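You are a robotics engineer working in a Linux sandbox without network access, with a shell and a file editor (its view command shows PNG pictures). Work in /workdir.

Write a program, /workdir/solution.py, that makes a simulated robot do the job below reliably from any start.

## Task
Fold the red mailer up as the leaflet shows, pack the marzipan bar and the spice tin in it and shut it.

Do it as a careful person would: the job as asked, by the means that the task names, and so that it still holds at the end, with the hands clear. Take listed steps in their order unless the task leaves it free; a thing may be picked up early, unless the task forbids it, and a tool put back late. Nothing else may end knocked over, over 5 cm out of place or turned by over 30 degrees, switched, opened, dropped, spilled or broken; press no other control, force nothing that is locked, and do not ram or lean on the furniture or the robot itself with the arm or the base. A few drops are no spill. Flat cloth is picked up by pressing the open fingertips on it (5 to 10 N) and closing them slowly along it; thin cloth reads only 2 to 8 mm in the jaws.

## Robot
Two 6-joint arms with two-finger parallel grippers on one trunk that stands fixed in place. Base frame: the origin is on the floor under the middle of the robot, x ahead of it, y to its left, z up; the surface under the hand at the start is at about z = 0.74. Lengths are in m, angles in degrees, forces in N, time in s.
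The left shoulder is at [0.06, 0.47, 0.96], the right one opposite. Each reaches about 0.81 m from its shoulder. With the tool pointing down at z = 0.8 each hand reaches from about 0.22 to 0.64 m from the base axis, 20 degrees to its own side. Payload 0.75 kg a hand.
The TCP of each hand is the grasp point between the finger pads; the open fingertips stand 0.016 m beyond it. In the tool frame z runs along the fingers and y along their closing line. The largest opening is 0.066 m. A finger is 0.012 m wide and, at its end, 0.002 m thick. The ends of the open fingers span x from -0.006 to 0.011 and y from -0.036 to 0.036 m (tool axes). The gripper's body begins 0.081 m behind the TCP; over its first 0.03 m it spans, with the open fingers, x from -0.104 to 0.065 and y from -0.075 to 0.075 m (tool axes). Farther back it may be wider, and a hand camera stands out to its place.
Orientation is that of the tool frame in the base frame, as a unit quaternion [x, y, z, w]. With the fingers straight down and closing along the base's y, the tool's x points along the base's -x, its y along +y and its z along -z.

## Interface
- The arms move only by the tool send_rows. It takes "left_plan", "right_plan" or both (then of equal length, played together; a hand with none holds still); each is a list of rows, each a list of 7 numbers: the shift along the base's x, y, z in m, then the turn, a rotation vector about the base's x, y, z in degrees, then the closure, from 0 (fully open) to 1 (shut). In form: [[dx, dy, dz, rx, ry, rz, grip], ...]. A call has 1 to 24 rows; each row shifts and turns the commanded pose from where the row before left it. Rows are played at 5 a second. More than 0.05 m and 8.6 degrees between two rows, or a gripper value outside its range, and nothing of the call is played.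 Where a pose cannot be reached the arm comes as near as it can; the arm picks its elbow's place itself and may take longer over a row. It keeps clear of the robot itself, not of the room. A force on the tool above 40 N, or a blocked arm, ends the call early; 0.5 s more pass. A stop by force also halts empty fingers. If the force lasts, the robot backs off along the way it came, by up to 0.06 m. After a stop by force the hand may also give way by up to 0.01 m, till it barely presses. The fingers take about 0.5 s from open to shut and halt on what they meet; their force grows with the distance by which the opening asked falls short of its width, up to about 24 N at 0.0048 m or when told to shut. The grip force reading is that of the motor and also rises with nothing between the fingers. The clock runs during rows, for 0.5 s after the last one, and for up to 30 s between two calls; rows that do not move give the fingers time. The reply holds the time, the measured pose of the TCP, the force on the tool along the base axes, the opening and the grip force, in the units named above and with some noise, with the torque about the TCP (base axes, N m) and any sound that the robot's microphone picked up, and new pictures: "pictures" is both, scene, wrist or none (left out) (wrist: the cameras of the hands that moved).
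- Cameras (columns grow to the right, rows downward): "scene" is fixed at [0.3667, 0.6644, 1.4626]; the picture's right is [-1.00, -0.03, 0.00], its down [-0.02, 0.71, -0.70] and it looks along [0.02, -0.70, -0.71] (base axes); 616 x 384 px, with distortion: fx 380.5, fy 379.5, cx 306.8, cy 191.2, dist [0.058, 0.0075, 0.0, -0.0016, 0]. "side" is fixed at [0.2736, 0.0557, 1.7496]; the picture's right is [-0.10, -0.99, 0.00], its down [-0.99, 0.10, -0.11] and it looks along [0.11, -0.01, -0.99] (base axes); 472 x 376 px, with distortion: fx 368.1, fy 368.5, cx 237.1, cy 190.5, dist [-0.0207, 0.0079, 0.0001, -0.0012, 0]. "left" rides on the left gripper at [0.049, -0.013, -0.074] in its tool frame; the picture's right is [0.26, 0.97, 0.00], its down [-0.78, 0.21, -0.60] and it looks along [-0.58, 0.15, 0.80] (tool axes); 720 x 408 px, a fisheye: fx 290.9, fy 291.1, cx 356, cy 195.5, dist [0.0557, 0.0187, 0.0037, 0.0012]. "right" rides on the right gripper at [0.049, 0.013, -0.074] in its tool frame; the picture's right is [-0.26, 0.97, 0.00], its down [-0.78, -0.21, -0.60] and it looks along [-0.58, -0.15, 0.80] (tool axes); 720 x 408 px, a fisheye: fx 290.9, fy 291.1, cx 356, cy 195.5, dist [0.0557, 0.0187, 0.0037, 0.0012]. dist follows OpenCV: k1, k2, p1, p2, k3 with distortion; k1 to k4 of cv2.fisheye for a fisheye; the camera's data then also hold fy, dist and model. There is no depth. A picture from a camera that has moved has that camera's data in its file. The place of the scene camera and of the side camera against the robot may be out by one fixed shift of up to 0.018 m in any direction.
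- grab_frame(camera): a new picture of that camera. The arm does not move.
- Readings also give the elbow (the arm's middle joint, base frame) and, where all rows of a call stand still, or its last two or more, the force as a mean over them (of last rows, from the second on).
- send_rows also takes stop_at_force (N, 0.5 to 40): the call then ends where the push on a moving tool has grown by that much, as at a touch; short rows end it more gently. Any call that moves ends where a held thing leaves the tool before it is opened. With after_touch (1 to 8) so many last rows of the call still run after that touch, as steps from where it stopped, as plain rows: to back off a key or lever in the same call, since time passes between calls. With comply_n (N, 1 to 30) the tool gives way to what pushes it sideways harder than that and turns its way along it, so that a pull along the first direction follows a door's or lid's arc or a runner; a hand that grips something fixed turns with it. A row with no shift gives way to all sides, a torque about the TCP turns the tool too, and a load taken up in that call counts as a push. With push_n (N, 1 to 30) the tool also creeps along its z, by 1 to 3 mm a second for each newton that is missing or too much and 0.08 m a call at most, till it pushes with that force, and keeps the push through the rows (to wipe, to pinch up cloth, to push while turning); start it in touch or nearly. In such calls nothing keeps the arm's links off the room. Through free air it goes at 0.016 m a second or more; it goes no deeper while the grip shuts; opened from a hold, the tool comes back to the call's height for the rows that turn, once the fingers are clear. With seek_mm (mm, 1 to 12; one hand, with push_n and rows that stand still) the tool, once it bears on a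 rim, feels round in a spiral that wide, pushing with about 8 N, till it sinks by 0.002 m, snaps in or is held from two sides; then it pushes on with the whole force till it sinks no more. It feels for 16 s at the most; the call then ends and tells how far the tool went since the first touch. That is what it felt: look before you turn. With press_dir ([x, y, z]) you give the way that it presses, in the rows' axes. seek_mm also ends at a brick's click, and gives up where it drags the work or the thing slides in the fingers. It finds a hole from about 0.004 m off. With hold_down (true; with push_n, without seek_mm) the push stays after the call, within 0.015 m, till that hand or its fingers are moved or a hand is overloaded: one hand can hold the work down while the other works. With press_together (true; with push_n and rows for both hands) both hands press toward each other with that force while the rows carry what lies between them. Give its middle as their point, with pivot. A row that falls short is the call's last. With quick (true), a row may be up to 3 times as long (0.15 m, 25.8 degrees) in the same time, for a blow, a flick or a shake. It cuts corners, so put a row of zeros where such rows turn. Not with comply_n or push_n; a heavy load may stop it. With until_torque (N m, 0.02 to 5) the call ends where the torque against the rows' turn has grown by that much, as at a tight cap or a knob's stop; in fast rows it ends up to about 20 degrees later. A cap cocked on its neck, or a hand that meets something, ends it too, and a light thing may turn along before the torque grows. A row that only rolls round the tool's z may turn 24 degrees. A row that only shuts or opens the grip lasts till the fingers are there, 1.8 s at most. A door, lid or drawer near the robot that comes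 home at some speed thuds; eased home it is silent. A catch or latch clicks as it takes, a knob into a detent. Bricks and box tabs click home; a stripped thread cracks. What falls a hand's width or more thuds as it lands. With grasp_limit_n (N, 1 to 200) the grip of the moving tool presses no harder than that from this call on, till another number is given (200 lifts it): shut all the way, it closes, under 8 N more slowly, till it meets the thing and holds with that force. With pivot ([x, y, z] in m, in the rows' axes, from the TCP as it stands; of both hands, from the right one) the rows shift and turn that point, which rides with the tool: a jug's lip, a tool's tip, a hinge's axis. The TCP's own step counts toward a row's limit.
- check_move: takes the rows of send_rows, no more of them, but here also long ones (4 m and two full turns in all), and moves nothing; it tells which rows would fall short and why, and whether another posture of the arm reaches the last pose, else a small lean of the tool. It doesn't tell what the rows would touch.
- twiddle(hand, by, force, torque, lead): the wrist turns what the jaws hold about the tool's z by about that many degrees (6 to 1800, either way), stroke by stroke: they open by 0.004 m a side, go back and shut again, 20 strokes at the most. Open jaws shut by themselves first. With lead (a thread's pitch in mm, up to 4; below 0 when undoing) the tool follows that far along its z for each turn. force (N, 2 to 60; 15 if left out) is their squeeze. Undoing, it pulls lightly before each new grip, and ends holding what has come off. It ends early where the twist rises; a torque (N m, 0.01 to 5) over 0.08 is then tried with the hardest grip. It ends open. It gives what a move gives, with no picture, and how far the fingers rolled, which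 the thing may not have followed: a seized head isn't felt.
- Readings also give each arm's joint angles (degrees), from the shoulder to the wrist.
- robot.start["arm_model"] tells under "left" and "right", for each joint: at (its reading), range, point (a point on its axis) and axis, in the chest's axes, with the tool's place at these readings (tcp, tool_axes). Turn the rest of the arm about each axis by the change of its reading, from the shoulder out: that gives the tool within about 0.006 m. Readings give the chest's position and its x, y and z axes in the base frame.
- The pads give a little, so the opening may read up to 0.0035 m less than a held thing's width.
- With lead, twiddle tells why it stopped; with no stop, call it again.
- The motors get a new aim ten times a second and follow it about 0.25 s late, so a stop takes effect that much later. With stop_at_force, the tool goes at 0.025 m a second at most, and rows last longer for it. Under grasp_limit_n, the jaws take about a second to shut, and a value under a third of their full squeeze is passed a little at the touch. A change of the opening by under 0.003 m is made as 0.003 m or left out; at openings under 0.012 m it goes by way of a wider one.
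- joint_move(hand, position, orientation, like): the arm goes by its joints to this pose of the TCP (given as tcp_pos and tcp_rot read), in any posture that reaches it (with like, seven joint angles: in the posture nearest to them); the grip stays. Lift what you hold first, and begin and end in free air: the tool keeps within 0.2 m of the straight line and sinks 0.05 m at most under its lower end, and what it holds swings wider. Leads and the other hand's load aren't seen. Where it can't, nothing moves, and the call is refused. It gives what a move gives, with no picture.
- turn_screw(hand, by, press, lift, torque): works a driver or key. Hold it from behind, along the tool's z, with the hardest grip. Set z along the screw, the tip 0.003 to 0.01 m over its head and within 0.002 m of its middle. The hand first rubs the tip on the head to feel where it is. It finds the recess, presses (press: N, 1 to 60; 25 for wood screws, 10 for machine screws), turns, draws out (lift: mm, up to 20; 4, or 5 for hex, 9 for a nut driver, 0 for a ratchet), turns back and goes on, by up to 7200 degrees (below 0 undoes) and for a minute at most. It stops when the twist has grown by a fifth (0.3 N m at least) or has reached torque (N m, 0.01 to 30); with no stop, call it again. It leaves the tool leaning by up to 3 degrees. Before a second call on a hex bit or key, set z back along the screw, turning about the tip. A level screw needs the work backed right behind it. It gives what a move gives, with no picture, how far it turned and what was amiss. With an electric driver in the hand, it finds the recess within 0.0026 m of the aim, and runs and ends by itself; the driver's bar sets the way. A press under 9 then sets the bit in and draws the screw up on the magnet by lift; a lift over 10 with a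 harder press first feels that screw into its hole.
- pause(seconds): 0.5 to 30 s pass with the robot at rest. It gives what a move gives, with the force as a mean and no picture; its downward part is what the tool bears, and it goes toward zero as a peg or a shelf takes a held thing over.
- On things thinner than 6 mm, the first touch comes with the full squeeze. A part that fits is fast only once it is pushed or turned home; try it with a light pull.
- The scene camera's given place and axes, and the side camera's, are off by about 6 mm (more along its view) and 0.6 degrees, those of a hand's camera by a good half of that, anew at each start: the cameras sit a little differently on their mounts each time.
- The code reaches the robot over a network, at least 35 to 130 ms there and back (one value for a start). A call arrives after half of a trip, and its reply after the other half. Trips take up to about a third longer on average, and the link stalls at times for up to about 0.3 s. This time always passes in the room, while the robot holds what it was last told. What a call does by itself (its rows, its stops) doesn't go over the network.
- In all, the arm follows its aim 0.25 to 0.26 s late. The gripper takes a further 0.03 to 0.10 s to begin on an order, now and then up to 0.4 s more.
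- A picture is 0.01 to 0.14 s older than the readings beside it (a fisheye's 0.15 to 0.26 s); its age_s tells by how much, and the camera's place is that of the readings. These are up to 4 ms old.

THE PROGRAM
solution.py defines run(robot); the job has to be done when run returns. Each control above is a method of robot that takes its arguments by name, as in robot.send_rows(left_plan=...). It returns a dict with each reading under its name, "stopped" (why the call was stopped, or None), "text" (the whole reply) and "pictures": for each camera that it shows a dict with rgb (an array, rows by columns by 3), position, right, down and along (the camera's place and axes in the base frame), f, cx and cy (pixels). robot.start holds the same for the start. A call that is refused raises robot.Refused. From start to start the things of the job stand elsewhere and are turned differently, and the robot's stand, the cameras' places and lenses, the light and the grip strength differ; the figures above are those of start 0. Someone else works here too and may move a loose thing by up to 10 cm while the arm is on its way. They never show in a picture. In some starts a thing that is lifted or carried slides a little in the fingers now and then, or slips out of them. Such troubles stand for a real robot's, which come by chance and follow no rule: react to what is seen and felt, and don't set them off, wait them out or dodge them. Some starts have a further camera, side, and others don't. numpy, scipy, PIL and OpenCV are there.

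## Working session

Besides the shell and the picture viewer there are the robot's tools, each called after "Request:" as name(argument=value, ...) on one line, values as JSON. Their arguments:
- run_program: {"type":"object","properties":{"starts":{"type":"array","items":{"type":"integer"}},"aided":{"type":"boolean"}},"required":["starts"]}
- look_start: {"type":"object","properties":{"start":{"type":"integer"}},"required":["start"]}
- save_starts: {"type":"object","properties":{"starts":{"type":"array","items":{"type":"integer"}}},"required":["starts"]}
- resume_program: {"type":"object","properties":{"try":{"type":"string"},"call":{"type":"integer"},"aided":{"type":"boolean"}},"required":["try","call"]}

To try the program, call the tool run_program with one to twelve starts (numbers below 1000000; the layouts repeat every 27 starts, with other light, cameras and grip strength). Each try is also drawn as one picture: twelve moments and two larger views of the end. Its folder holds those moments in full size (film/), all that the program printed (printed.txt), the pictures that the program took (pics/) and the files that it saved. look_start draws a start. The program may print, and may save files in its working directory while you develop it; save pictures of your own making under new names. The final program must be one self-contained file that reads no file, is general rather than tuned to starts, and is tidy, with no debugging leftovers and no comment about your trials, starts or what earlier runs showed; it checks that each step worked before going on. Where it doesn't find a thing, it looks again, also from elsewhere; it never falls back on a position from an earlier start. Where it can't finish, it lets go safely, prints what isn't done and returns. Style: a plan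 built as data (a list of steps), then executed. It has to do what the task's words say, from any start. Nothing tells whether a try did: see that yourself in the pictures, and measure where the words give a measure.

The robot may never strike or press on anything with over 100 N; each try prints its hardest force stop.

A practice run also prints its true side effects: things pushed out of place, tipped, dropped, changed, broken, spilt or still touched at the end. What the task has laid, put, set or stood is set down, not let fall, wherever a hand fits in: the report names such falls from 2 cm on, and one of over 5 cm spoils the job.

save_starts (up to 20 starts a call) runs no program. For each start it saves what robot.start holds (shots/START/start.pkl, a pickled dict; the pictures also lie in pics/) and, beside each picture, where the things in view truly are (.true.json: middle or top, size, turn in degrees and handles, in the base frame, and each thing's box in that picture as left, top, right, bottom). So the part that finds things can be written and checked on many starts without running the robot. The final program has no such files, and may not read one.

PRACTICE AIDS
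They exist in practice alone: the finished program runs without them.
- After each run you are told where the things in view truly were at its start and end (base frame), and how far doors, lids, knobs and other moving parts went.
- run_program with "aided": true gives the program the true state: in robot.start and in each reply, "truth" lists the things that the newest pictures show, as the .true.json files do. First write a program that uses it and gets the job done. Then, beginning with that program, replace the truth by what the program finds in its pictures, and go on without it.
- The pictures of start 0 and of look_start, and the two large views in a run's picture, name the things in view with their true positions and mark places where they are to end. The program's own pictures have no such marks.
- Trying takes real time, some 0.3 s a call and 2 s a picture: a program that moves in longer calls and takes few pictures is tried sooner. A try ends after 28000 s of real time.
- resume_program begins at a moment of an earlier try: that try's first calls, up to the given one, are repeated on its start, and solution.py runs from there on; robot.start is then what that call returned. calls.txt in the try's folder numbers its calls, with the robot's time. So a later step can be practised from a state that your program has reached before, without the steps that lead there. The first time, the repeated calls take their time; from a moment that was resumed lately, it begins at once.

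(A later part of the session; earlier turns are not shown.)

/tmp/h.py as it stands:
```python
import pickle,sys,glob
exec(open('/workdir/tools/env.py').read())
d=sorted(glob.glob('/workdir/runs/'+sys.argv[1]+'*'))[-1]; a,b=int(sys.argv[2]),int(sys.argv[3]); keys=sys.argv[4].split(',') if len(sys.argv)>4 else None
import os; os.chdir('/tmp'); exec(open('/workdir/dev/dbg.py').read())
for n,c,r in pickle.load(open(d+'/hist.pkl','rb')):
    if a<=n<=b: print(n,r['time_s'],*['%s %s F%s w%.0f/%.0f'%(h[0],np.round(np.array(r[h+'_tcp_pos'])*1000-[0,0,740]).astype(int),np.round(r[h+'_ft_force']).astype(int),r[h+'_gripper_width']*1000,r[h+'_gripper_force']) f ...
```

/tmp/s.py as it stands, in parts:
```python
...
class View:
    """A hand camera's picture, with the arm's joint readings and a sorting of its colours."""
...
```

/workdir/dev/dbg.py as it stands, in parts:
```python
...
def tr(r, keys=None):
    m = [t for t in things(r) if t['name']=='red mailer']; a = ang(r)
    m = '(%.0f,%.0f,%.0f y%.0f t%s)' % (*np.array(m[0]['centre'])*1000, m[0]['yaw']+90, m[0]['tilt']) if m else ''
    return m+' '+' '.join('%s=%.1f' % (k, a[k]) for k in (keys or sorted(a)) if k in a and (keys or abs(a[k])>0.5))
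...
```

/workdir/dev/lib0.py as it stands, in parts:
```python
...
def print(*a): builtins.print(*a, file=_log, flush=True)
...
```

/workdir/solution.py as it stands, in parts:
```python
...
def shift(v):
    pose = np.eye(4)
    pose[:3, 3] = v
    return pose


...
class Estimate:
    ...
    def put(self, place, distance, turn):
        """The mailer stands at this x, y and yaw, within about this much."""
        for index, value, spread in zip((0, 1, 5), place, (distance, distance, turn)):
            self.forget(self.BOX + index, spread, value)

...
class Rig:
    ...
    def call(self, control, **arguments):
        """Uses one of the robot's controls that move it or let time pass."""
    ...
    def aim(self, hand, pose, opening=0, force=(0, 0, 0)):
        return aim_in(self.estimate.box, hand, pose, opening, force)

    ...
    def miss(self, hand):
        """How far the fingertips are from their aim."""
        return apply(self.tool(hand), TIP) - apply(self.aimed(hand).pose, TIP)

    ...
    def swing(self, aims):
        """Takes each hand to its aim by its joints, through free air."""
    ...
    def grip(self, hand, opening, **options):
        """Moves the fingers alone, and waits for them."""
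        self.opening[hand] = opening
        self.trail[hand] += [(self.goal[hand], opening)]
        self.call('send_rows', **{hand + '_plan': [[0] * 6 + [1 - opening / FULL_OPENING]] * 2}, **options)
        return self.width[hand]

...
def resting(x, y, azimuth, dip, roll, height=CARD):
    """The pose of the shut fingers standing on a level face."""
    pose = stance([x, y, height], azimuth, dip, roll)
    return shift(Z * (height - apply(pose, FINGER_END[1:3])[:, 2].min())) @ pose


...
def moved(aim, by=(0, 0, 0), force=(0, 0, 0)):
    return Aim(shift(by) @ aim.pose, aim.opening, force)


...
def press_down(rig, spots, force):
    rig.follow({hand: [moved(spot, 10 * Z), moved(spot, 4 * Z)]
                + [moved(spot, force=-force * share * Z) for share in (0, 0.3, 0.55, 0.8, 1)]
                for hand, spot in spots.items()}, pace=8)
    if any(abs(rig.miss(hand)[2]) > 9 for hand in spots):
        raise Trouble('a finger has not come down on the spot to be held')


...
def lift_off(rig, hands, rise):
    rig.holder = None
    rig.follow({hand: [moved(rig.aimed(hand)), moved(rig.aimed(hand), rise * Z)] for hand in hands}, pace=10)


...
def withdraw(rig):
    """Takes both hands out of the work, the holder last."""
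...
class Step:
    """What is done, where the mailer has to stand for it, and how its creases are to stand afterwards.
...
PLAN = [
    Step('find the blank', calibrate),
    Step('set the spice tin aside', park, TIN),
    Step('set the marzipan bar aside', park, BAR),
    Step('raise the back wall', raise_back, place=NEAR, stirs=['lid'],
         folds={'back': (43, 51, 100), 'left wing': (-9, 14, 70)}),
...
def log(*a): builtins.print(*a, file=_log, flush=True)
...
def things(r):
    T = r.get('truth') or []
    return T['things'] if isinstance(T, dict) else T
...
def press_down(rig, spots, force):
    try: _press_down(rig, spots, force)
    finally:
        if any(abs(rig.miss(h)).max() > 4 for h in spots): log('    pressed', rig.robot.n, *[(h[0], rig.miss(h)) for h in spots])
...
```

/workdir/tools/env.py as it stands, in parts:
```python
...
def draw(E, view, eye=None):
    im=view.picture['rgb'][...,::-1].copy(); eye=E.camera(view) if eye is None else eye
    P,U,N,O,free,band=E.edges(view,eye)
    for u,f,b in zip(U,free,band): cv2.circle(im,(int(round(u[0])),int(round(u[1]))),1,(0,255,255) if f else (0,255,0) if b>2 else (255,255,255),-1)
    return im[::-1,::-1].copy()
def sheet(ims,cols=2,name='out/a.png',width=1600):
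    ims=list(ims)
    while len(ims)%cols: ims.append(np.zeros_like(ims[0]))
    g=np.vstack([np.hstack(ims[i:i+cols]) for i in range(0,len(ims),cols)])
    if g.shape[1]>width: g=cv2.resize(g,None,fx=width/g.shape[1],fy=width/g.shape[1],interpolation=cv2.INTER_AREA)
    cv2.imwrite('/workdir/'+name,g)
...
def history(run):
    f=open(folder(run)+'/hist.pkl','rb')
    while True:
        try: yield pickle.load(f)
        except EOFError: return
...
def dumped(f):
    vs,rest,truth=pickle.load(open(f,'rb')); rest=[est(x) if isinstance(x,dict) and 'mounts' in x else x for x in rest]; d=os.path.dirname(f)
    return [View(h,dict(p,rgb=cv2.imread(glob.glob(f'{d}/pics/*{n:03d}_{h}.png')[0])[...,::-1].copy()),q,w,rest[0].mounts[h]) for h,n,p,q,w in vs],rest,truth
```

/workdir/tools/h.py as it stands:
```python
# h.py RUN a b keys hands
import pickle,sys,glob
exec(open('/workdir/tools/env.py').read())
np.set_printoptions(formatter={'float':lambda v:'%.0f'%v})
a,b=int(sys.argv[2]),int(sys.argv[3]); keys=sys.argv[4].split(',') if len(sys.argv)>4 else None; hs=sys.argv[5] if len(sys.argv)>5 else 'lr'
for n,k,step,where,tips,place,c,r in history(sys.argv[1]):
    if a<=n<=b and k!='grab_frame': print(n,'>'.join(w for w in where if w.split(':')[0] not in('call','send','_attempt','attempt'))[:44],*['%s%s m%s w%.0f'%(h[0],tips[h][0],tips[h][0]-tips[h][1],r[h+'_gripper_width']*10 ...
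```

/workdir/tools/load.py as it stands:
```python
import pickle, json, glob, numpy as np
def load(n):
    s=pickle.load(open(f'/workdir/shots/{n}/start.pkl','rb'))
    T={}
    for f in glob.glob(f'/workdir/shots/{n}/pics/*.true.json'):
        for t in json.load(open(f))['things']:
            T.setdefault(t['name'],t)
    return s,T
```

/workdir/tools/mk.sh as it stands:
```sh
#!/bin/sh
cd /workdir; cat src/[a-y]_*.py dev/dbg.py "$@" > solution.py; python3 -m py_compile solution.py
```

```bash
cd /workdir; python3 tools/h.py 052_11 146 180 B,lid,Lbe,F | cut -c1-170 | sed 's/fold_back:/fb:/'; python3 - <<'E'
exec(open('/workdir/tools/env.py').read())
ims=[]
for f in ('052_start13/item_0036','052_start14/item_0034','052_start11/app_0149','052_start10/app_0131'):
    vs,rest,T=dumped('/workdir/runs/'+f+'.pkl')
    ims+=[draw(rest[0],v) for v in vs]
sheet(ims)
E
```

```text
146 fb:1304>approach:1913>swing:983 l[73 169 113] m[-24 -28 15] w66 r[-35 -99 55] m[3 -109 11] w0 (479,-5,742 y16 t0) B=45.1 Lbe=0.3 F=0.1
147 fb:1304>approach:1913>swing:983 l[98 198 95] m[1 1 -3] w66 r[-40 10 41] m[-2 -0 -3] w0 (479,-5,742 y16 t0) B=45.1 Lbe=0.3 F=0.1
150 fb:1305>hold:1095>press_down:1909>pre l[98 197 95] m[2 0 -3] w66 r[-36 10 4] m[2 0 1] w0 (480,-5,741 y16 t0) B=45.1 Lbe=0.3 F=0.1
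151 fb:1306>follow:937 l[83 77 68] m[-2 0 -4] w66 r[-36 10 4] m[2 0 1] w0 (480,-4,741 y16 t0) B=45.1 lid=0.3 Lbe=0.3 F=0.1
152 fb:1310>drive:943 l[69 78 69] m[-2 1 -6] w66 r[-36 10 4] m[2 0 1] w0 (480,-4,741 y16 t0) B=54.8 lid=0.2 Lbe=0.3 F=0.1
153 fb:1310>drive:943 l[56 81 71] m[2 1 -2] w66 r[-36 11 4] m[2 1 1] w0 (480,-4,741 y16 t0) B=64.5 lid=0.1 Lbe=0.3 F=0.1
154 fb:1310>drive:943 l[45 86 69] m[5 0 0] w66 r[-36 11 4] m[2 1 1] w0 (480,-4,741 y16 t0) B=74.5 lid=0.1 Lbe=0.3 F=0.1
155 fb:1310>drive:943 l[29 92 64] m[2 2 1] w66 r[-36 10 4] m[2 0 1] w0 (480,-4,741 y16 t0) B=89.4 lid=0.2 Lbe=0.3 F=0.1
156 fb:1310>drive:943 l[22 96 57] m[4 0 1] w66 r[-36 10 4] m[2 0 1] w0 (480,-4,741 y16 t0) B=99.0 lid=0.4 Lbe=0.3 F=0.1
157 fb:1310>drive:943 l[13 101 50] m[1 1 3] w66 r[-36 10 4] m[2 0 1] w0 (480,-4,741 y16 t0) B=112.0 lid=0.4 Lbe=0.3 F=0.1
158 fb:1310>drive:943 l[5 102 39] m[-1 -1 1] w66 r[-36 10 4] m[2 0 1] w0 (480,-4,741 y16 t0) B=126.5 lid=0.6 Lbe=0.3 F=0.1
159 fb:1311>drive:943 l[5 98 43] m[-7 -2 -4] w66 r[-36 11 4] m[2 1 1] w0 (480,-4,741 y16 t0) B=120.9 lid=1.0 Lbe=0.3 F=0.1
160 fb:1311>drive:943 l[16 95 54] m[-2 -0 -2] w66 r[-36 11 4] m[2 1 1] w0 (480,-4,741 y16 t0) B=104.5 lid=1.0 Lbe=0.3 F=0.1
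161 fb:1311>drive:943 l[25 91 64] m[-2 0 1] w66 r[-36 11 4] m[2 1 1] w0 (480,-4,741 y16 t0) B=92.9 lid=1.0 Lbe=0.3 F=0.1
162 fb:1311>drive:943 l[37 85 68] m[-2 -0 -0] w66 r[-36 11 4] m[2 1 1] w0 (480,-4,741 y16 t0) B=80.5 lid=0.9 Lbe=0.3 F=0.1
163 fb:1311>drive:943 l[54 80 75] m[-0 -1 2] w66 r[-36 11 4] m[2 1 1] w0 (480,-4,741 y16 t0) B=67.7 lid=0.7 Lbe=0.3 F=0.1
164 fb:1311>drive:943 l[70 76 75] m[-1 -0 0] w66 r[-36 11 4] m[2 1 1] w0 (480,-4,741 y16 t0) B=61.4 lid=0.7 Lbe=0.3 F=0.1
165 fb:1312>shift_hold:1106>lift_off:1101 l[71 76 75] m[-0 -0 0] w66 r[-38 9 13] m[-0 -1 -3] w0 (478,-6,746 y16 t5) B=60.1 lid=0.7 Lbe=0.3 F=0.1
166 fb:1312>shift_hold:1107>follow:937 l[72 77 75] m[0 0 0] w66 r[-104 16 13] m[2 -4 -2] w0 (414,-15,748 y22 t4) B=48.9 lid=-0.2 Lbe=0.3 F=0.1
167 fb:1312>shift_hold:1108>hold:1095>pre l[73 77 75] m[2 1 0] w66 r[-104 21 4] m[2 1 1] w0 (411,-13,741 y22 t0) B=48.2 lid=-0.4 Lbe=0.3 F=0.1
168 fb:1313>drive:943 l[61 80 80] m[7 -1 7] w66 r[-104 22 5] m[2 2 1] w0 (411,-13,741 y22 t0) B=52.2 lid=-0.4 Lbe=0.3 F=0.1
169 fb:1313>drive:943 l[43 85 69] m[3 0 1] w66 r[-104 22 4] m[2 2 1] w0 (411,-13,741 y22 t0) B=52.6 lid=-0.4 Lbe=0.3 F=0.1
170 fb:1313>drive:943 l[22 90 58] m[-5 -0 -5] w66 r[-104 22 4] m[2 2 1] w0 (411,-13,741 y22 t0) B=53.9 lid=-0.4 Lbe=0.3 F=0.1
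171 fb:1313>drive:943 l[16 96 55] m[-2 0 -1] w66 r[-104 22 4] m[2 2 1] w0 (411,-13,741 y22 t0) B=55.5 lid=-0.3 Lbe=0.3 F=0.1
172 fb:1313>drive:943 l[13 102 48] m[1 3 1] w66 r[-104 22 4] m[2 2 1] w0 (411,-13,741 y22 t0) B=58.7 lid=0.2 Lbe=-4.5 F=0.1
173 fb:1313>drive:943 l[14 104 46] m[7 1 8] w66 r[-103 21 4] m[3 1 1] w0 (412,-14,741 y21 t0) B=60.4 lid=10.1 Lbe=-9.4 F=0.1
174 fb:1313>drive:943 l[17 102 41] m[11 -2 11] w66 r[-102 21 4] m[4 1 1] w0 (413,-16,741 y18 t0) B=55.6 lid=30.1 Lbe=-7.8 F=0.1
175 fb:1313>drive:943 l[18 102 42] m[13 -5 17] w66 r[-102 21 4] m[4 1 1] w0 (413,-16,741 y17 t0) B=58.4 lid=30.0 Lbe=-8.9 F=0.1
176 fb:1314>overfold:1122>follow:937 l[18 101 42] m[12 -5 17] w66 r[-102 21 4] m[4 1 1] w0 (413,-16,741 y17 t0) B=58.5 lid=29.9 Lbe=-9.0 F=0.1
177 fb:1314>overfold:1122>follow:937 l[18 102 42] m[12 -5 17] w66 r[-102 21 4] m[4 1 1] w0 (413,-16,741 y17 t0) B=59.0 lid=29.4 Lbe=-9.0 F=0.1
178 fb:1314>overfold:1123 l[17 101 42] m[12 -5 17] w66 r[-102 21 4] m[4 1 1] w0 (413,-16,741 y17 t0) B=59.2 lid=29.0 Lbe=-9.2 F=0.1
179 fb:1315>follow:937 l[25 92 58] m[-2 2 -5] w66 r[-102 21 4] m[4 1 1] w0 (414,-16,741 y17 t0) B=63.0 lid=13.6 Lbe=-1.4 F=0.1
180 fb:1316>follow:937 l[67 170 92] m[-1 0 -4] w66 r[-102 21 4] m[4 1 1] w0 (414,-16,741 y17 t0) B=55.6 lid=12.5 Lbe=-1.4 F=0.1Traceback (most recent call last):
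  File "<stdin>", line 4, in <module>
  File "<string>", line 35, in dumped
IndexError: list index out of range
```

View /workdir/out/a.png

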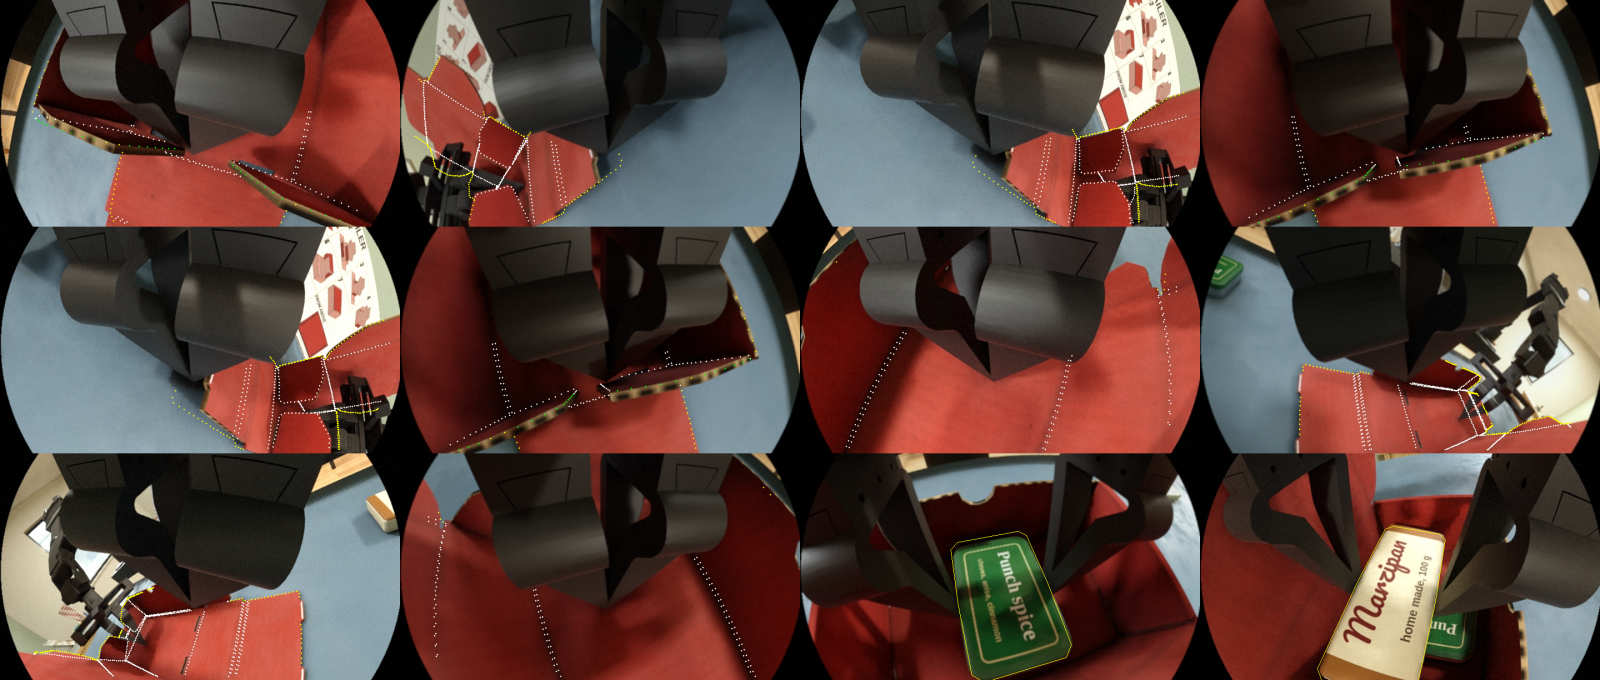

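```bash
cd /workdir; for s in 9 10 12; do echo == $s; python3 tools/h.py 052_$s 100 200 B,F r | grep -A3 -B1 "fold_back:1312>shift_hold:1106" | cut -c1-150 | head -5; done; ls runs/052_start13/pics | head -20; grep -n "def fold_back" -A32 dev/steps.py; ls runs | tail -22 | tr '\n' ' '
```

```text
== 9
148 fold_back:1311>drive:943 r[-36 10 4] m[2 0 0] w0 (476,-2,741 y16 t0) B=61.2 F=0.1
149 fold_back:1312>shift_hold:1106>lift_off:1101 r[-38 9 10] m[-0 -1 -6] w0 (475,-4,745 y16 t3) B=60.1 F=0.1
150 fold_back:1312>shift_hold:1107>follow:937 r[-103 12 12] m[3 -8 -3] w0 (411,-15,747 y23 t3) B=45.8 F=0.1
151 fold_back:1312>shift_hold:1108>hold:1095>pre r[-104 21 4] m[2 1 0] w0 (408,-11,741 y22 t0) B=46.6 F=0.2
152 fold_back:1313>drive:943 r[-104 21 4] m[2 1 0] w0 (408,-11,741 y22 t0) B=47.1 F=0.2
== 10
156 fold_back:1311>drive:943 r[-35 10 4] m[3 0 0] w0 (480,-1,741 y16 t0) B=61.3 F=0.2
157 fold_back:1312>shift_hold:1106>lift_off:1101 r[-38 9 10] m[-0 -1 -6] w0 (477,-3,745 y16 t3) B=59.9 F=0.2
158 fold_back:1312>shift_hold:1107>follow:937 r[-103 12 10] m[3 -8 -5] w0 (414,-13,746 y24 t2) B=48.7 F=0.2
159 fold_back:1312>shift_hold:1108>hold:1095>pre r[-103 19 4] m[3 -1 0] w0 (412,-11,741 y23 t0) B=46.6 F=0.2
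160 fold_back:1313>drive:943 r[-103 19 4] m[3 -1 1] w0 (412,-11,741 y23 t0) B=49.7 F=0.2
== 12
178 fold_back:1311>drive:943 r[-36 12 3] m[2 2 -0] w0 (481,-1,741 y15 t0) B=61.0 F=0.2
179 fold_back:1312>shift_hold:1106>lift_off:1101 r[-38 9 14] m[-0 -1 -2] w0 (479,-4,747 y15 t6) B=59.5 F=0.2
180 fold_back:1312>shift_hold:1107>follow:937 r[-102 16 16] m[4 -4 -0] w0 (417,-11,749 y21 t5) B=49.2 F=0.2
181 fold_back:1312>shift_hold:1108>hold:1095>pre r[-103 22 4] m[3 2 0] w0 (414,-11,741 y20 t0) B=46.8 F=0.2
182 fold_back:1313>drive:943 r[-103 22 4] m[3 2 0] w0 (414,-11,741 y21 t0) B=48.0 F=0.2
000_left.json
000_left.png
000_right.json
000_right.png
000_scene.json
000_scene.png
000_side.json
000_side.png
004_left.json
004_left.png
006_right.json
006_right.png
008_left.json
008_left.png
009_right.json
009_right.png
012_left.json
012_left.png
013_right.json
013_right.png
048_start2 048_start3 048_start4 048_start6 048_start7 048_start8 049_start0 049_start1 049_start2 049_start3 049_start4 049_start6 049_start7 049_start8 050_start0 051_start1 052_start10 052_start11 052_start12 052_start13 052_start14 052_start9 
```

```bash
cd /workdir; ls dev; grep -n "def " dev/steps.py | head -40; grep -n "def .*back" -A30 dev/steps.py | sed -n 30,90p; ls runs/052_start13/pics | grep png | tr '\n' ' '; cat runs/052_start13/calls.txt | head -24 | cut -c1-80
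```

```text
blank.py
cam.py
dbg.py
dbg_old.py
e1.py
e2.py
e3.py
e4.py
e5.py
e6.py
e7.py
kin.py
lib0.py
o.py
st.py
state.py
steps.py
tips.py
x1.py
x2.py
x3.py
x4.py
x5.py
x6.py
3:def lower(opening): return np.array([4, opening/2, 16.])
4:def upper(opening): return np.array([4, -opening/2, 16.])
5:def on(panel, x, y, z=0, **angles): return apply(fold_up({k.replace('_',' '): v for k, v in angles.items()})[panel], [x,y,z])
6:def press_down(rig, holds, force):
8:def above(aim, by=70): return moved(aim, 12*Z-by*aim.pose[:3,2])
9:def hold(rig, hand, aim, force=HOLD):
11:def let_go(rig, hands, rise=40):
14:def watch_pose(rig):
16:def drag(rig, goal, frame, spot):
26:def lift_edge(rig, hand, hinge, width, keys, under, opening, dip=76, push=6.5, lift=3, most=45, roll=-90, aside=0):
57:def get_under(rig, hand, low, width, depth, spot, force, keys, by=11, height=3.5):
60:    def at(turn, off):
69:def behind(b, r, y, phi, gam):
72:def back1(rig):
87:def crease(rig, h, aim, way, keys, force=10, wait=12):
91:def back2(rig, top=143):
108:def front(rig, h='right', y=-18, top=144, az=-5, roll=90, SP=(28,77,-85,42.5,120)):
121:def square(rig):
124:def first(rig):
128:def walls(rig):
133:def ear(rig, h, which, top=156):
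136:    def at(psi, turn, dip, lean=0, d=38, r=22, off=1.5):
147:def ears(rig, order=('back','front')):
156:def to_c(rig):
159:def chain(phi, theta):
162:def knee(rig, h, x=-25, roll=-90, az=-90, SP=(-9,-110,-78,60,187), top=120):
183:def side(rig, h, tilt=(0,23), x=-8, roll=-90, az=-90, SP=(9,30,-42,65,-135)):
188:    def straddle(phi, theta, r, s, off=0):
202:def lock(rig, h, last, spot, lean=8, limit=200):
205:    def at(lean, w, dy=0, down=0): return Aim(shift(B[:3,1]*s*dy-3*Z)@spin(B[:3,0]*s*lean, apply(last.pose, TIP))@last.pose, w, -down*Z)
223:def park(rig, h, name):
233:def erect(rig, h):
245:def seat(rig, hands):
255:def truth_of(rig, name, cams=('scene','side')):
259:def pack(rig, h, name):
264:    def at(z, w): return Aim(spin(np.cross(side_, Z)*-lean, [*p[:2], TABLE+z])@tool_at([*p[:2], TABLE+z], -Z, side_), w)
269:    def put(z, w=0):
282:def wing(rig, h, top=156, SP=(-30,-98,-80,43,66), roll=90, dip=14):
285:    def at(psi, lid, az, d=40, off=1.5, r=64):
298:def tuck(rig, h, lean=21, y=57, most=92, SP=(-25,95,-90,40,-90), flip=-1):
101-    spot = R(resting(-106,-20, -20, 43, 75))
102-    let_go(rig, ['right'], 12); rig.follow({'right': [moved(spot, 12*Z)]}, pace=15); hold(rig, 'right', spot, 14)
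103-    rig.drive({'left': P[1:]}, 8, pace=8); rep(rig,'left','top',KEYS,LOWER)
104-    crease(rig, 'left', P[-1], B[:3,:3]@[-0.4,0,-0.9], KEYS)
105-    rig.follow({'left': P[4:1:-1]}, pace=12)
106-    rig.follow({'left': [folded(L(behind(64,64,80,0,18), 66), back=78), L(behind(64,90,170,0,18), 66)]}, pace=10); rep(rig,'left','rest',KEYS,LOWER)
107-    let_go(rig, ['right']); E.expect('back', 86, 6); E.expect('lid', 0, 3); E.loosen(2,1)
108-def front(rig, h='right', y=-18, top=144, az=-5, roll=90, SP=(28,77,-85,42.5,120)):
109-    E = rig.estimate; B = E.box; L = lambda *a: aim_in(B, h, *a); R = lambda *a: aim_in(B, other(h), *a)
110-    keys = ['F','B','Lfe','Rfe']; part = lower(44) if (h == 'left') == (roll < 0) else upper(44)
111-    spot = R(resting(*SP))
112-    get_under(rig, h, lambda r, z: L(stance([-56.5-r,y,z], az, 54, roll, 33), 66), 60, 17, spot, 16, keys); B = E.box
113-    at = lambda p, dip, w=44: L(stance(p, az, dip, roll, below=w/2), w)
114-    K = [(20,47,52),(45,48,52),(70,51,52),(95,52,52),(120,52,54),(140,52,56),(top,52,58)]
115-    P = [folded(at(on('front', -56.5-r, y, front=b), dip), front=b) for b, r, dip in K]
116-    rig.drive({h: P}, 8, pace=7); rep(rig,h,'top',keys,part)
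117-    crease(rig, h, P[-1], B[:3,:3]@[0.45,0,-0.9], keys, 11)
118-    rig.follow({h: P[5:2:-1]}, pace=12)
119-    rig.follow({h: [folded(at(on('front', -108.5, y, front=64), 52), front=78), moved(at(on('front', -108.5, y, front=64), 52), [-20,0,50])]}, pace=10); rep(rig,h,'rest',keys,part)
120-    let_go(rig, [other(h)], 10); rig.follow({other(h): [above(spot)]}, pace=15); need(rig,'F',70); E.expect('front', 86, 6); E.loosen(2,1)
121-def square(rig):
--
147:def ears(rig, order=('back','front')):
148-    E = rig.estimate
149-    for h in HANDS[::-1]:
150-        spot = aim_in(E.box, other(h), resting(*CENTRE))
151-        rig.swing({other(h): above(spot, 90), h: aim_in(E.box, h, stance([0,190,90], -90, 45, 90))}); hold(rig, other(h), spot, 13); watch(rig, 'ear'+h)
152-        for which in order: ear(rig, h, which)
153-        shot(rig)
154-        let_go(rig, [other(h)], 10); rig.follow({other(h): [above(spot, 90)]}, pace=15); E.loosen(2,1)
155-        watch_pose(rig); watch(rig, 'ears'+h); keep(rig, 'ears'+h)
156-def to_c(rig):
157-    drag(rig, shift([412,0,TABLE]), rig.estimate.box, resting(0,132, -90, 55, 120)); watch_pose(rig); watch(rig, 'C'); keep(rig, 'C')
158-
159-def chain(phi, theta):
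160-    top = np.interp(theta, (0,20,45,135,150,180), (0,11,33,122,115,90))
161-    return {'left outer': phi, 'left top': top, 'left inner': theta-top}
162-def knee(rig, h, x=-25, roll=-90, az=-90, SP=(-9,-110,-78,60,187), top=120):
163-    E = rig.estimate; B = E.box; L = lambda *a: aim_in(B, h, *a); H = h[0].upper()
164-    keys = ['F','B',H+'o',H+'t',H+'i',H+'fe',H+'be']
165-    fold = lambda a, phi, theta: folded(a, **{k.replace('left', h): v for k, v in chain(phi, theta).items()})
166-    spot = aim_in(B, other(h), resting(*SP))
167-    shut = lambda p, dip=43: L(stance(p, az, dip, roll), 0)
168-    near = aim_in(B, other(h), resting(SP[0], -85, *SP[2:]))
169-    get_under(rig, h, lambda r, z: shut([x,r,z]), 228, 8, near, 14, keys, by=17); B = E.box; spot = aim_in(B, other(h), resting(*SP))
170-    at = lambda theta, s, x, dip, phi=0: fold(shut(on('left inner', x, 168+s, -1.5, **chain(phi, theta)), dip), phi, theta)
171-    for k in ((10,50,x,43,3),(25,48,x,43,12),(45,46,-15,43,24),(55,45,-10,43,48)):
172-        rig.drive({h: [at(*k)]}, 8, pace=7); rep(rig,h,'set %d' % k[4],keys)
173-    rig.follow({h: [at(30,46,-12,43,28), at(18,46,-15,43,15)]}, pace=10); rep(rig,h,'back',keys)
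174-    let_go(rig, [other(h)], 12); rig.follow({other(h): [moved(spot, 14*Z)]}, pace=8); hold(rig, other(h), spot, 15); rep(rig,h,'held',keys)
175-    K = [(45,46,-15,43,12),(62,45,-10,43,16),(80,45,-5,43,19),(100,45,0,45,19),(top,45,0,48,17)]
176-    for k in K+K[-1:]:
177-        rig.drive({h: [at(*k)]}, 8, pace=6); rep(rig,h,'knee %d' % k[0],keys)
000_left.png 000_right.png 000_scene.png 000_side.png 004_left.png 006_right.png 008_left.png 009_right.png 012_left.png 013_right.png 016_left.png 017_right.png 020_right.png 022_right.png 025_right.png 033_right.png 039_right.png 042_left.png 044_left.png 050_left.png 051_right.png 055_left.png 058_left.png 063_left.png 064_right.png 068_left.png 071_left.png 076_left.png 077_right.png 081_left.png 083_left.png 088_left.png 089_right.png 093_left.png 095_left.png 100_left.png 101_right.png 1 1.4 s joint_move
2 2.2 s joint_move
3 5.0 s send_rows
4 5.1 s grab_frame
5 5.3 s grab_frame
6 8.7 s send_rows
7 8.8 s grab_frame
8 9.0 s grab_frame
9 12.6 s send_rows
10 12.7 s grab_frame
11 12.9 s grab_frame
12 17.7 s send_rows
13 17.8 s grab_frame
14 18.0 s grab_frame
15 29.2 s send_rows
16 29.3 s grab_frame
17 31.9 s send_rows
18 32.0 s grab_frame
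19 34.2 s send_rows
20 34.4 s grab_frame
21 36.1 s send_rows
22 37.9 s send_rows
23 41.1 s send_rows
24 42.1 s send_rows
```

```bash
cd /workdir; sed -n '1,13p;91,101p' dev/steps.py; python3 - <<'E'
import re
s=open('/workdir/tools/env.py').read()
s=s.replace("""    return [View(h,dict(p,rgb=cv2.imread(glob.glob(f'{d}/pics/*{n:03d}_{h}.png')[0])[...,::-1].copy())""","""    grabs=[int(l.split()[0]) for l in open(d+'/calls.txt') if 'grab_frame' in l]; files=[f for f in sorted(glob.glob(d+'/pics/*.png'),key=lambda f:int(os.path.basename(f).split('_')[0])) if not os.path.basename(f).startswith('000')]
    name=dict(zip(grabs[::-1],files[::-1]))
    return [View(h,dict(p,rgb=cv2.imread(name[n])[...,::-1].copy())""")
open('/workdir/tools/env.py','w').write(s)
exec(s)
ims=[]
for f in ('052_start13/item_0036','052_start14/item_0034','052_start11/app_0149','052_start10/app_0131'):
    vs,rest,T=dumped('/workdir/runs/'+f+'.pkl')
    ims+=[draw(rest[0],v) for v in vs]
sheet(ims,3)
E
```

```text
HOLD = 17
KEYS = ['B','lid','Lw','Lbe','F']
def lower(opening): return np.array([4, opening/2, 16.])
def upper(opening): return np.array([4, -opening/2, 16.])
def on(panel, x, y, z=0, **angles): return apply(fold_up({k.replace('_',' '): v for k, v in angles.items()})[panel], [x,y,z])
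def press_down(rig, holds, force):
    rig.follow({h: [moved(a, 10*Z), moved(a, 4*Z), a]+[moved(a, 0*Z, -force*s*Z) for s in (0.3,0.55,0.8,1)] for h, a in holds.items()}, pace=8)
def above(aim, by=70): return moved(aim, 12*Z-by*aim.pose[:3,2])
def hold(rig, hand, aim, force=HOLD):
    press_down(rig, {hand: aim}, force); rig.holder = hand
def let_go(rig, hands, rise=40):
    rig.holder = None
    rig.follow({h: [moved(rig.aimed(h), 0*Z), moved(rig.aimed(h), rise*Z)] for h in hands}, pace=10)
def back2(rig, top=143):
    E = rig.estimate; B = E.box; L = lambda *a: aim_in(B, 'left', *a); R = lambda *a: aim_in(B, 'right', *a)
    spot = R(resting(-38,-10, -5, 43, 75))
    rig.swing({'right': moved(spot, 40*Z), 'left': L(behind(50,100,200,-5,20), 66)})
    hold(rig, 'right', spot)
    rig.follow({'left': [L(behind(44,74,160,-6,14), 66), L(behind(44,70,80,-6,14), 66)]}, pace=10)
    K = [(54,68,80,-6,14),(70,64,80,3,18),(90,62,80,18,22),(105,61,80,32,22),(124,58,78,48,22),(135,56,76,60,20),(top,55,76,66,15)]
    P = [folded(L(behind(*k), 66), back=k[0]) for k in K]
    rig.drive({'left': P[:5]}, 16, pace=7); rep(rig,'left','124',KEYS,LOWER)
    rig.drive({'left': P[3::-1]}, 16, pace=12); rep(rig,'left','off',KEYS,LOWER)
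    spot = R(resting(-106,-20, -20, 43, 75))
```

View /workdir/out/a.png

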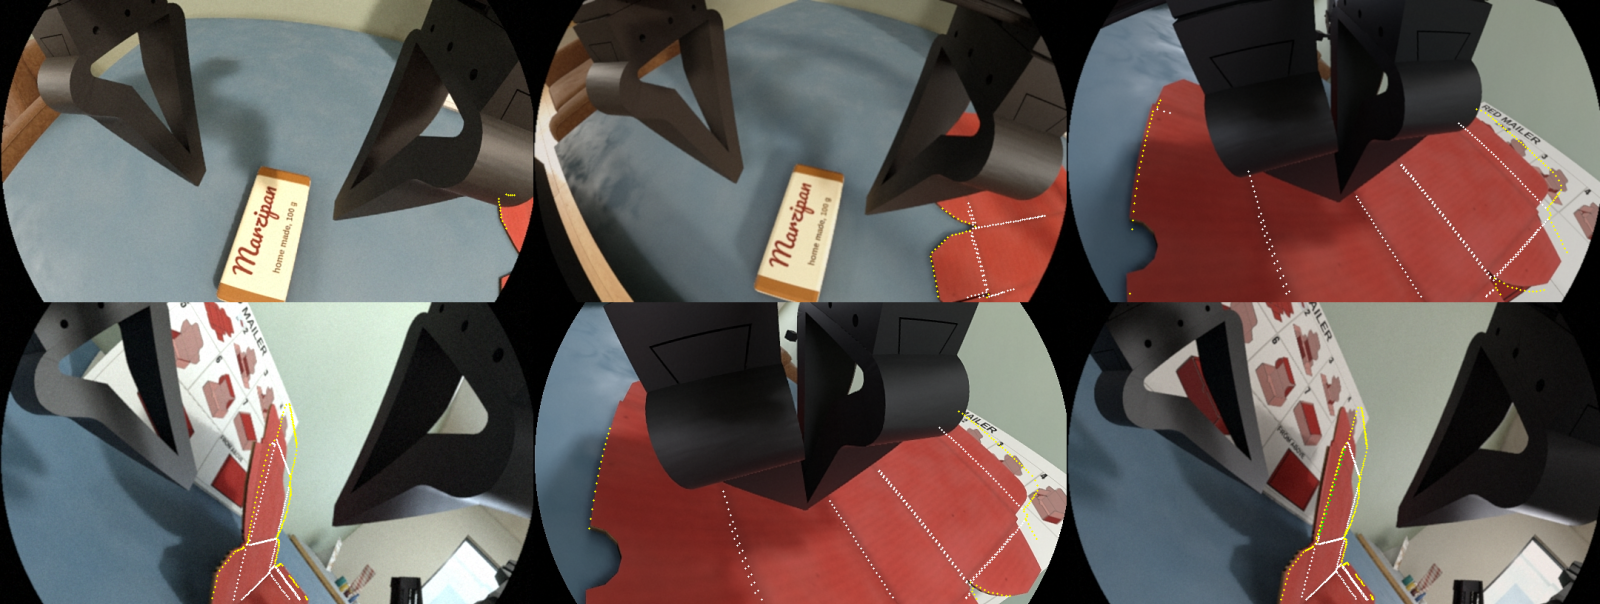

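```bash
cd /workdir; python3 - <<'E'
exec(open('/workdir/tools/env.py').read())
np.set_printoptions(formatter={'float':lambda v:'%.0f'%v})
for n,k,step,where,tips,place,c,r in history('052_11'):
    if 124<=n<=145 and k!='grab_frame' and (n<135 or n>141) : print(n,where[-3].split(':')[0],tr(r,['B','lid']))
    if 150<=n<=164: print(n,c['left'][3],c['right'][2],np.array(r['right_ft_force']),tr(r,['B']))
E
sed -n 1,135p src/c_track.py
```

```text
124 swing (352,4,741 y6 t0) 
127 swing (352,4,741 y6 t0) 
130 follow (352,4,741 y6 t0) B=50.3
131 drive (368,3,741 y7 t0) B=48.6
132 drive (380,2,741 y8 t0) B=47.9
133 drive (394,2,741 y8 t0) B=47.3
134 drive (409,0,741 y9 t0) B=46.8
142 follow (479,-5,742 y16 t0) 
143 swing (479,-5,742 y16 t0) 
150 [0 0 0] [0 0 -17] [-8 -9 30] (480,-5,741 y16 t0) B=45.1
151 [0 0 0] [0 0 -17] [-8 -8 28] (480,-4,741 y16 t0) B=45.1
152 [0 0 0] [0 0 -17] [-8 -8 28] (480,-4,741 y16 t0) B=54.8
153 [1 -0 2] [-1 0 -17] [-5 -8 26] (480,-4,741 y16 t0) B=64.5
154 [-1 0 3] [1 -0 -17] [-5 -8 28] (480,-4,741 y16 t0) B=74.5
155 [-3 2 4] [3 -2 -17] [-8 -5 27] (480,-4,741 y16 t0) B=89.4
156 [-2 1 3] [2 -1 -17] [-8 -8 27] (480,-4,741 y16 t0) B=99.0
157 [-4 1 3] [4 -1 -17] [-7 -3 27] (480,-4,741 y16 t0) B=112.0
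158 [-2 -1 1] [2 1 -17] [-8 -8 27] (480,-4,741 y16 t0) B=126.5
159 [-2 -1 0] [2 1 -17] [-6 -10 26] (480,-4,741 y16 t0) B=120.9
160 [-2 1 2] [2 -1 -17] [-6 -3 28] (480,-4,741 y16 t0) B=104.5
161 [-2 1 3] [2 -1 -17] [-6 -7 27] (480,-4,741 y16 t0) B=92.9
162 [-0 -0 2] [0 0 -17] [-4 -6 29] (480,-4,741 y16 t0) B=80.5
163 [1 -0 2] [-1 0 -17] [-4 -8 28] (480,-4,741 y16 t0) B=67.7
164 [1 -1 1] [-1 1 -17] [-5 -8 28] (480,-4,741 y16 t0) B=61.4


# ---------------------------------------------------------------- seeing

FINGER_END = np.array([[10.62, 8.85, 4], [9.27, 0.08, 16], [-1.12, 0, 16], [-5.3, 1.11, 4]])
FINGER = ((16, (-1, 9.3), 0, 2), (4, (-5.3, 11), 0.5, 9), (-55, (-30, 25), 3, 29), (-75, (-30, 25), 3, 30))  # z, x, y
TIP = np.array([4.0, 0, 16])

TABLE_TINT = np.array([100, 122, 138]) / 120
COARSE = 3  # searches work on pictures this much smaller


def clear_part(picture, opening, mount):
    """Which pixels lie in the lens's circle and clear of the hand's own fingers."""
    height, width = picture['rgb'].shape[:2]
    clear = np.zeros((height, width), np.uint8)
    cv2.circle(clear, (int(picture['cx']), int(picture['cy'])), 340, 1, -1)
    cv2.rectangle(clear, (0, 0), (width - 1, height - 1), 0, 5)
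    for side in (-1, 1):
        cuts = [np.array([[x, side * (opening / 2 + y), z] for x in across for y in (inner, outer)])
                for z, across, inner, outer in FINGER]
        for a, b in zip(cuts[:-1], cuts[1:]):
            for part in np.arange(0, 1, 0.125):
                corners = np.vstack([a + (b - a) * share for share in (part, part + 0.125)])
                pixels = np.int32(to_pixels(picture, apply(inverse(mount), corners)))
                cv2.fillConvexPoly(clear, cv2.convexHull(pixels), 0)
    return cv2.erode(clear, np.ones((5, 5))) > 0


def shows(mask, pixels):
    return sample(mask.astype(np.float32), pixels) > 0.5


def filled(mask):
    """The mask without its specks and thin stripes, and with any lettering in it filled in."""
    mask = cv2.morphologyEx(mask.astype(np.uint8), cv2.MORPH_OPEN, np.ones((3, 3)))
    return cv2.morphologyEx(mask, cv2.MORPH_CLOSE, cv2.getStructuringElement(cv2.MORPH_ELLIPSE, (13, 13))) > 0


class View:
    """A hand camera's picture, with the arm's joint readings and a sorting of its colours."""

    def __init__(self, hand, picture, q, opening, mount):
        self.hand, self.picture, self.q, self.opening = hand, picture, q, opening
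        self.clear = clear_part(picture, opening, mount)
        rgb = cv2.GaussianBlur(picture['rgb'].astype(np.float32), (0, 0), 0.8)
        tint = rgb / (rgb.mean(2, keepdims=True) + 1)
        bluish = (tint[..., 1] - tint[..., 0] > 0.07) & (tint[..., 2] - tint[..., 0] > 0.06) & (rgb.mean(2) > 70)
        if bluish.sum() > 5000:
            rgb *= (TABLE_TINT / np.median(tint[bluish], 0)).astype(np.float32)
        self.light, self.warmth = np.log(rgb.max(2) + 10), rgb @ [1, -0.5, -0.5]
        rgb *= self.clear[..., None]
        total = rgb.sum(2) + 30
        r, g, b = rgb.transpose(2, 0, 1) / total
        self.red = (r - g > 0.14) & (g - b < 0.09)
        self.table = (b - r > 0.045) & (g - r > 0.02) & (g - b < 0.02) & (total > 110)
        self.green = filled((g - np.maximum(r, b) > 0.05) & (total > 70))
        self.cream = filled((r - b > 0.035) & (g - b > 0.02) & (r - g > -0.01) & ~self.red & (total > 230))
        self.ground = self.table | (total > 500) & (rgb.min(2) > 0.8 * rgb.max(2))
        beige = (g - b - 0.13 * np.clip(r - g, 0, None)).clip(0) * total * (r > g)
        self.cuts = cv2.morphologyEx(beige, cv2.MORPH_TOPHAT, np.ones((13, 13))) / 20
        near_cuts = cv2.GaussianBlur(cv2.dilate(self.cuts - 0.4, np.ones((5, 5))).clip(0, 1), (0, 0), 2)
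        self.stripe_evidence = 8 * near_cuts - 3 * (self.red | self.ground)

    def evidence(self, pro, contra):
        """A small picture: 1 where a thing's colour shows, -1 where something else does, 0 where it may be hidden."""
        return cv2.resize(pro - (contra & ~pro).astype(np.float32), None, fx=1 / COARSE, fy=1 / COARSE,
                          interpolation=cv2.INTER_AREA)

    def inside(self, pixels):
        return shows(self.clear, pixels)


def find_mount(view, mount):
    """How the camera sits shifted on its mount, from the outline of the open fingertips."""
    points, normals = [], []

    def pixels(where):
        return to_pixels(view.picture, apply(inverse(mount), where))

    for side in (-1, 1):
        corners = (FINGER_END + Y * view.opening / 2) * [1, side, 1]
        for a, b in zip(corners[:-1], corners[1:]):
            normal = unit((pixels(b) - pixels(a))[::-1] * [1, -1])
            points += list(np.linspace(a, b, 11)[1:-1])
            normals += [normal * np.sign(normal @ (pixels(a) - pixels(corners.mean(0))))] * 9
    points, normals, steps = np.array(points), np.array(normals), np.arange(-12, 12.1, 0.8)
    moves = np.stack(np.meshgrid(steps, steps, steps * 1.6), -1).reshape(-1, 3) @ mount[:3, :3].T
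    tried = pixels(points[::2] - moves[:, None])
    contrast = sample(view.light, tried + 2.5 * normals[::2]) - sample(view.light, tried - 2.5 * normals[::2])
    move = moves[np.clip(contrast, -0.1, 0.35).mean(1).argmax()]
    for reach in (4, 2.5):
        along, start = np.linspace(-reach, reach, 17), pixels(points - move)
        rise = np.diff(np.exp(sample(view.light, start[:, None] + along[:, None] * normals[:, None])), axis=1)
        weight = np.clip(rise, 0, None)**3 + 1e-9
        seen = start + normals * (weight @ (along[1:] + along[:-1]) / 2 / weight.sum(1))[:, None]
        move = least_squares(lambda m: ((pixels(points - m) - seen) * normals).sum(1), move, loss='cauchy',
                             f_scale=0.5).x
    return move


def twists(axes, points):
    """Per degree, the twists of turns about these axes through these points."""
    return np.c_[axes, np.cross(points, axes)] * RAD


def slides(directions):
    return np.c_[0 * directions, directions]


class Estimate:
    """What is known of the arms' true geometry, the mailer's place and its creases, with the uncertainty of it."""

    # Per arm: joint offsets, the base's shift and tilt, link lengths, the camera's turn and shift, its lens, edge bias.
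    ARM = np.r_[[1.4] * 6, [3.0] * 3, [0.7] * 3, [2.0] * 2, [0.35] * 3, [0.4] * 3, 0.7, 0.5]
    BOX = 2 * len(ARM)
    FOLD = BOX + 6

    def __init__(self, mounts):
        self.mounts, self.handled = mounts, set()
        self.mean = np.zeros(self.FOLD + len(CREASES))
        self.mean[self.BOX + 2] = TABLE
        self.cov = np.diag(np.r_[self.ARM, self.ARM, 15, 15, 0.05, 0.02, 0.02, 5, [0.1] * len(CREASES)]**2)
        self.calibration = self.mean.copy(), self.cov.copy()

    def arm(self, hand):
        start = HANDS.index(hand) * len(self.ARM)
        return slice(start, start + len(self.ARM))

    def stand(self, hand):
        own = self.mean[self.arm(hand)]
        return shift(own[6:9]) @ spin(own[9:12], SHOULDER[hand])

    def tool(self, hand, q):
        """Where the tool truly is at these joint readings."""
```

```bash
cd /workdir; cat > dev/p1.py <<'E'
def pierce(rig):
    V = [[(43,75,0),(43,90,0),(43,90,20),(30,90,0),(55,90,0),(42.5,120,0),(46,-105,0)],
         [(60,187,0),(65,-135,0),(71,-143,0),(55,-65,0),(43,60,0),(43,75,20),(83,100,0)]][int(abs(rig.estimate.place[2]) > 3.5)]
    def up():
        m = [t for t in things(rig.robot.last) if t['name']=='red mailer'][0]; return m['centre'][2]*1000-741, m['tilt']
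    for dip, roll, w in V:
        out = []
        for force in (12, 15, 18, 21, 24):
            try:
                m = [t for t in things(rig.robot.last) if t['name']=='red mailer'][0]; rig.estimate.put([m['centre'][0]*1000, m['centre'][1]*1000, m['yaw']+90], 1, 1)
                pose = resting(0, 20, -95, dip, roll)@shift(-Y*w/2*np.sign(roll))
                spot = rig.aim('right', pose, w); help = rig.aim('left', resting(20, 150, -90, 55, -90))
                if force == 12: rig.swing({'right': moved(spot, 30*Z), 'left': moved(help, 30*Z)})
                press_down(rig, {'right': spot}, force); rig.call('pause', seconds=2); z = rig.miss('right')[2]
                lift_off(rig, ['right'], 14); out.append('%d: z%.1f up%.0f' % (force, z, up()[0]))
                if up()[0] > 1.5:
                    rig.grip('right', w+15); out.append('open %.0f' % up()[0]); rig.grip('right', w)
                    if up()[0] > 1.5:
                        press_down(rig, {'left': help}, 6); lift_off(rig, ['right'], 25); lift_off(rig, ['left'], 30); out.append('strip %.0f' % up()[0])
                    break
            except Trouble as t: out.append(str(t)[:60]); withdraw(rig); break
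        log('VAR', dip, roll, w, ' | '.join(out))
PLAN[1:] = [Step('pierce', pierce)]
E
tools/mk.sh dev/p1.py; tail -1 solution.py
```

```text
PLAN[1:] = [Step('pierce', pierce)]
```

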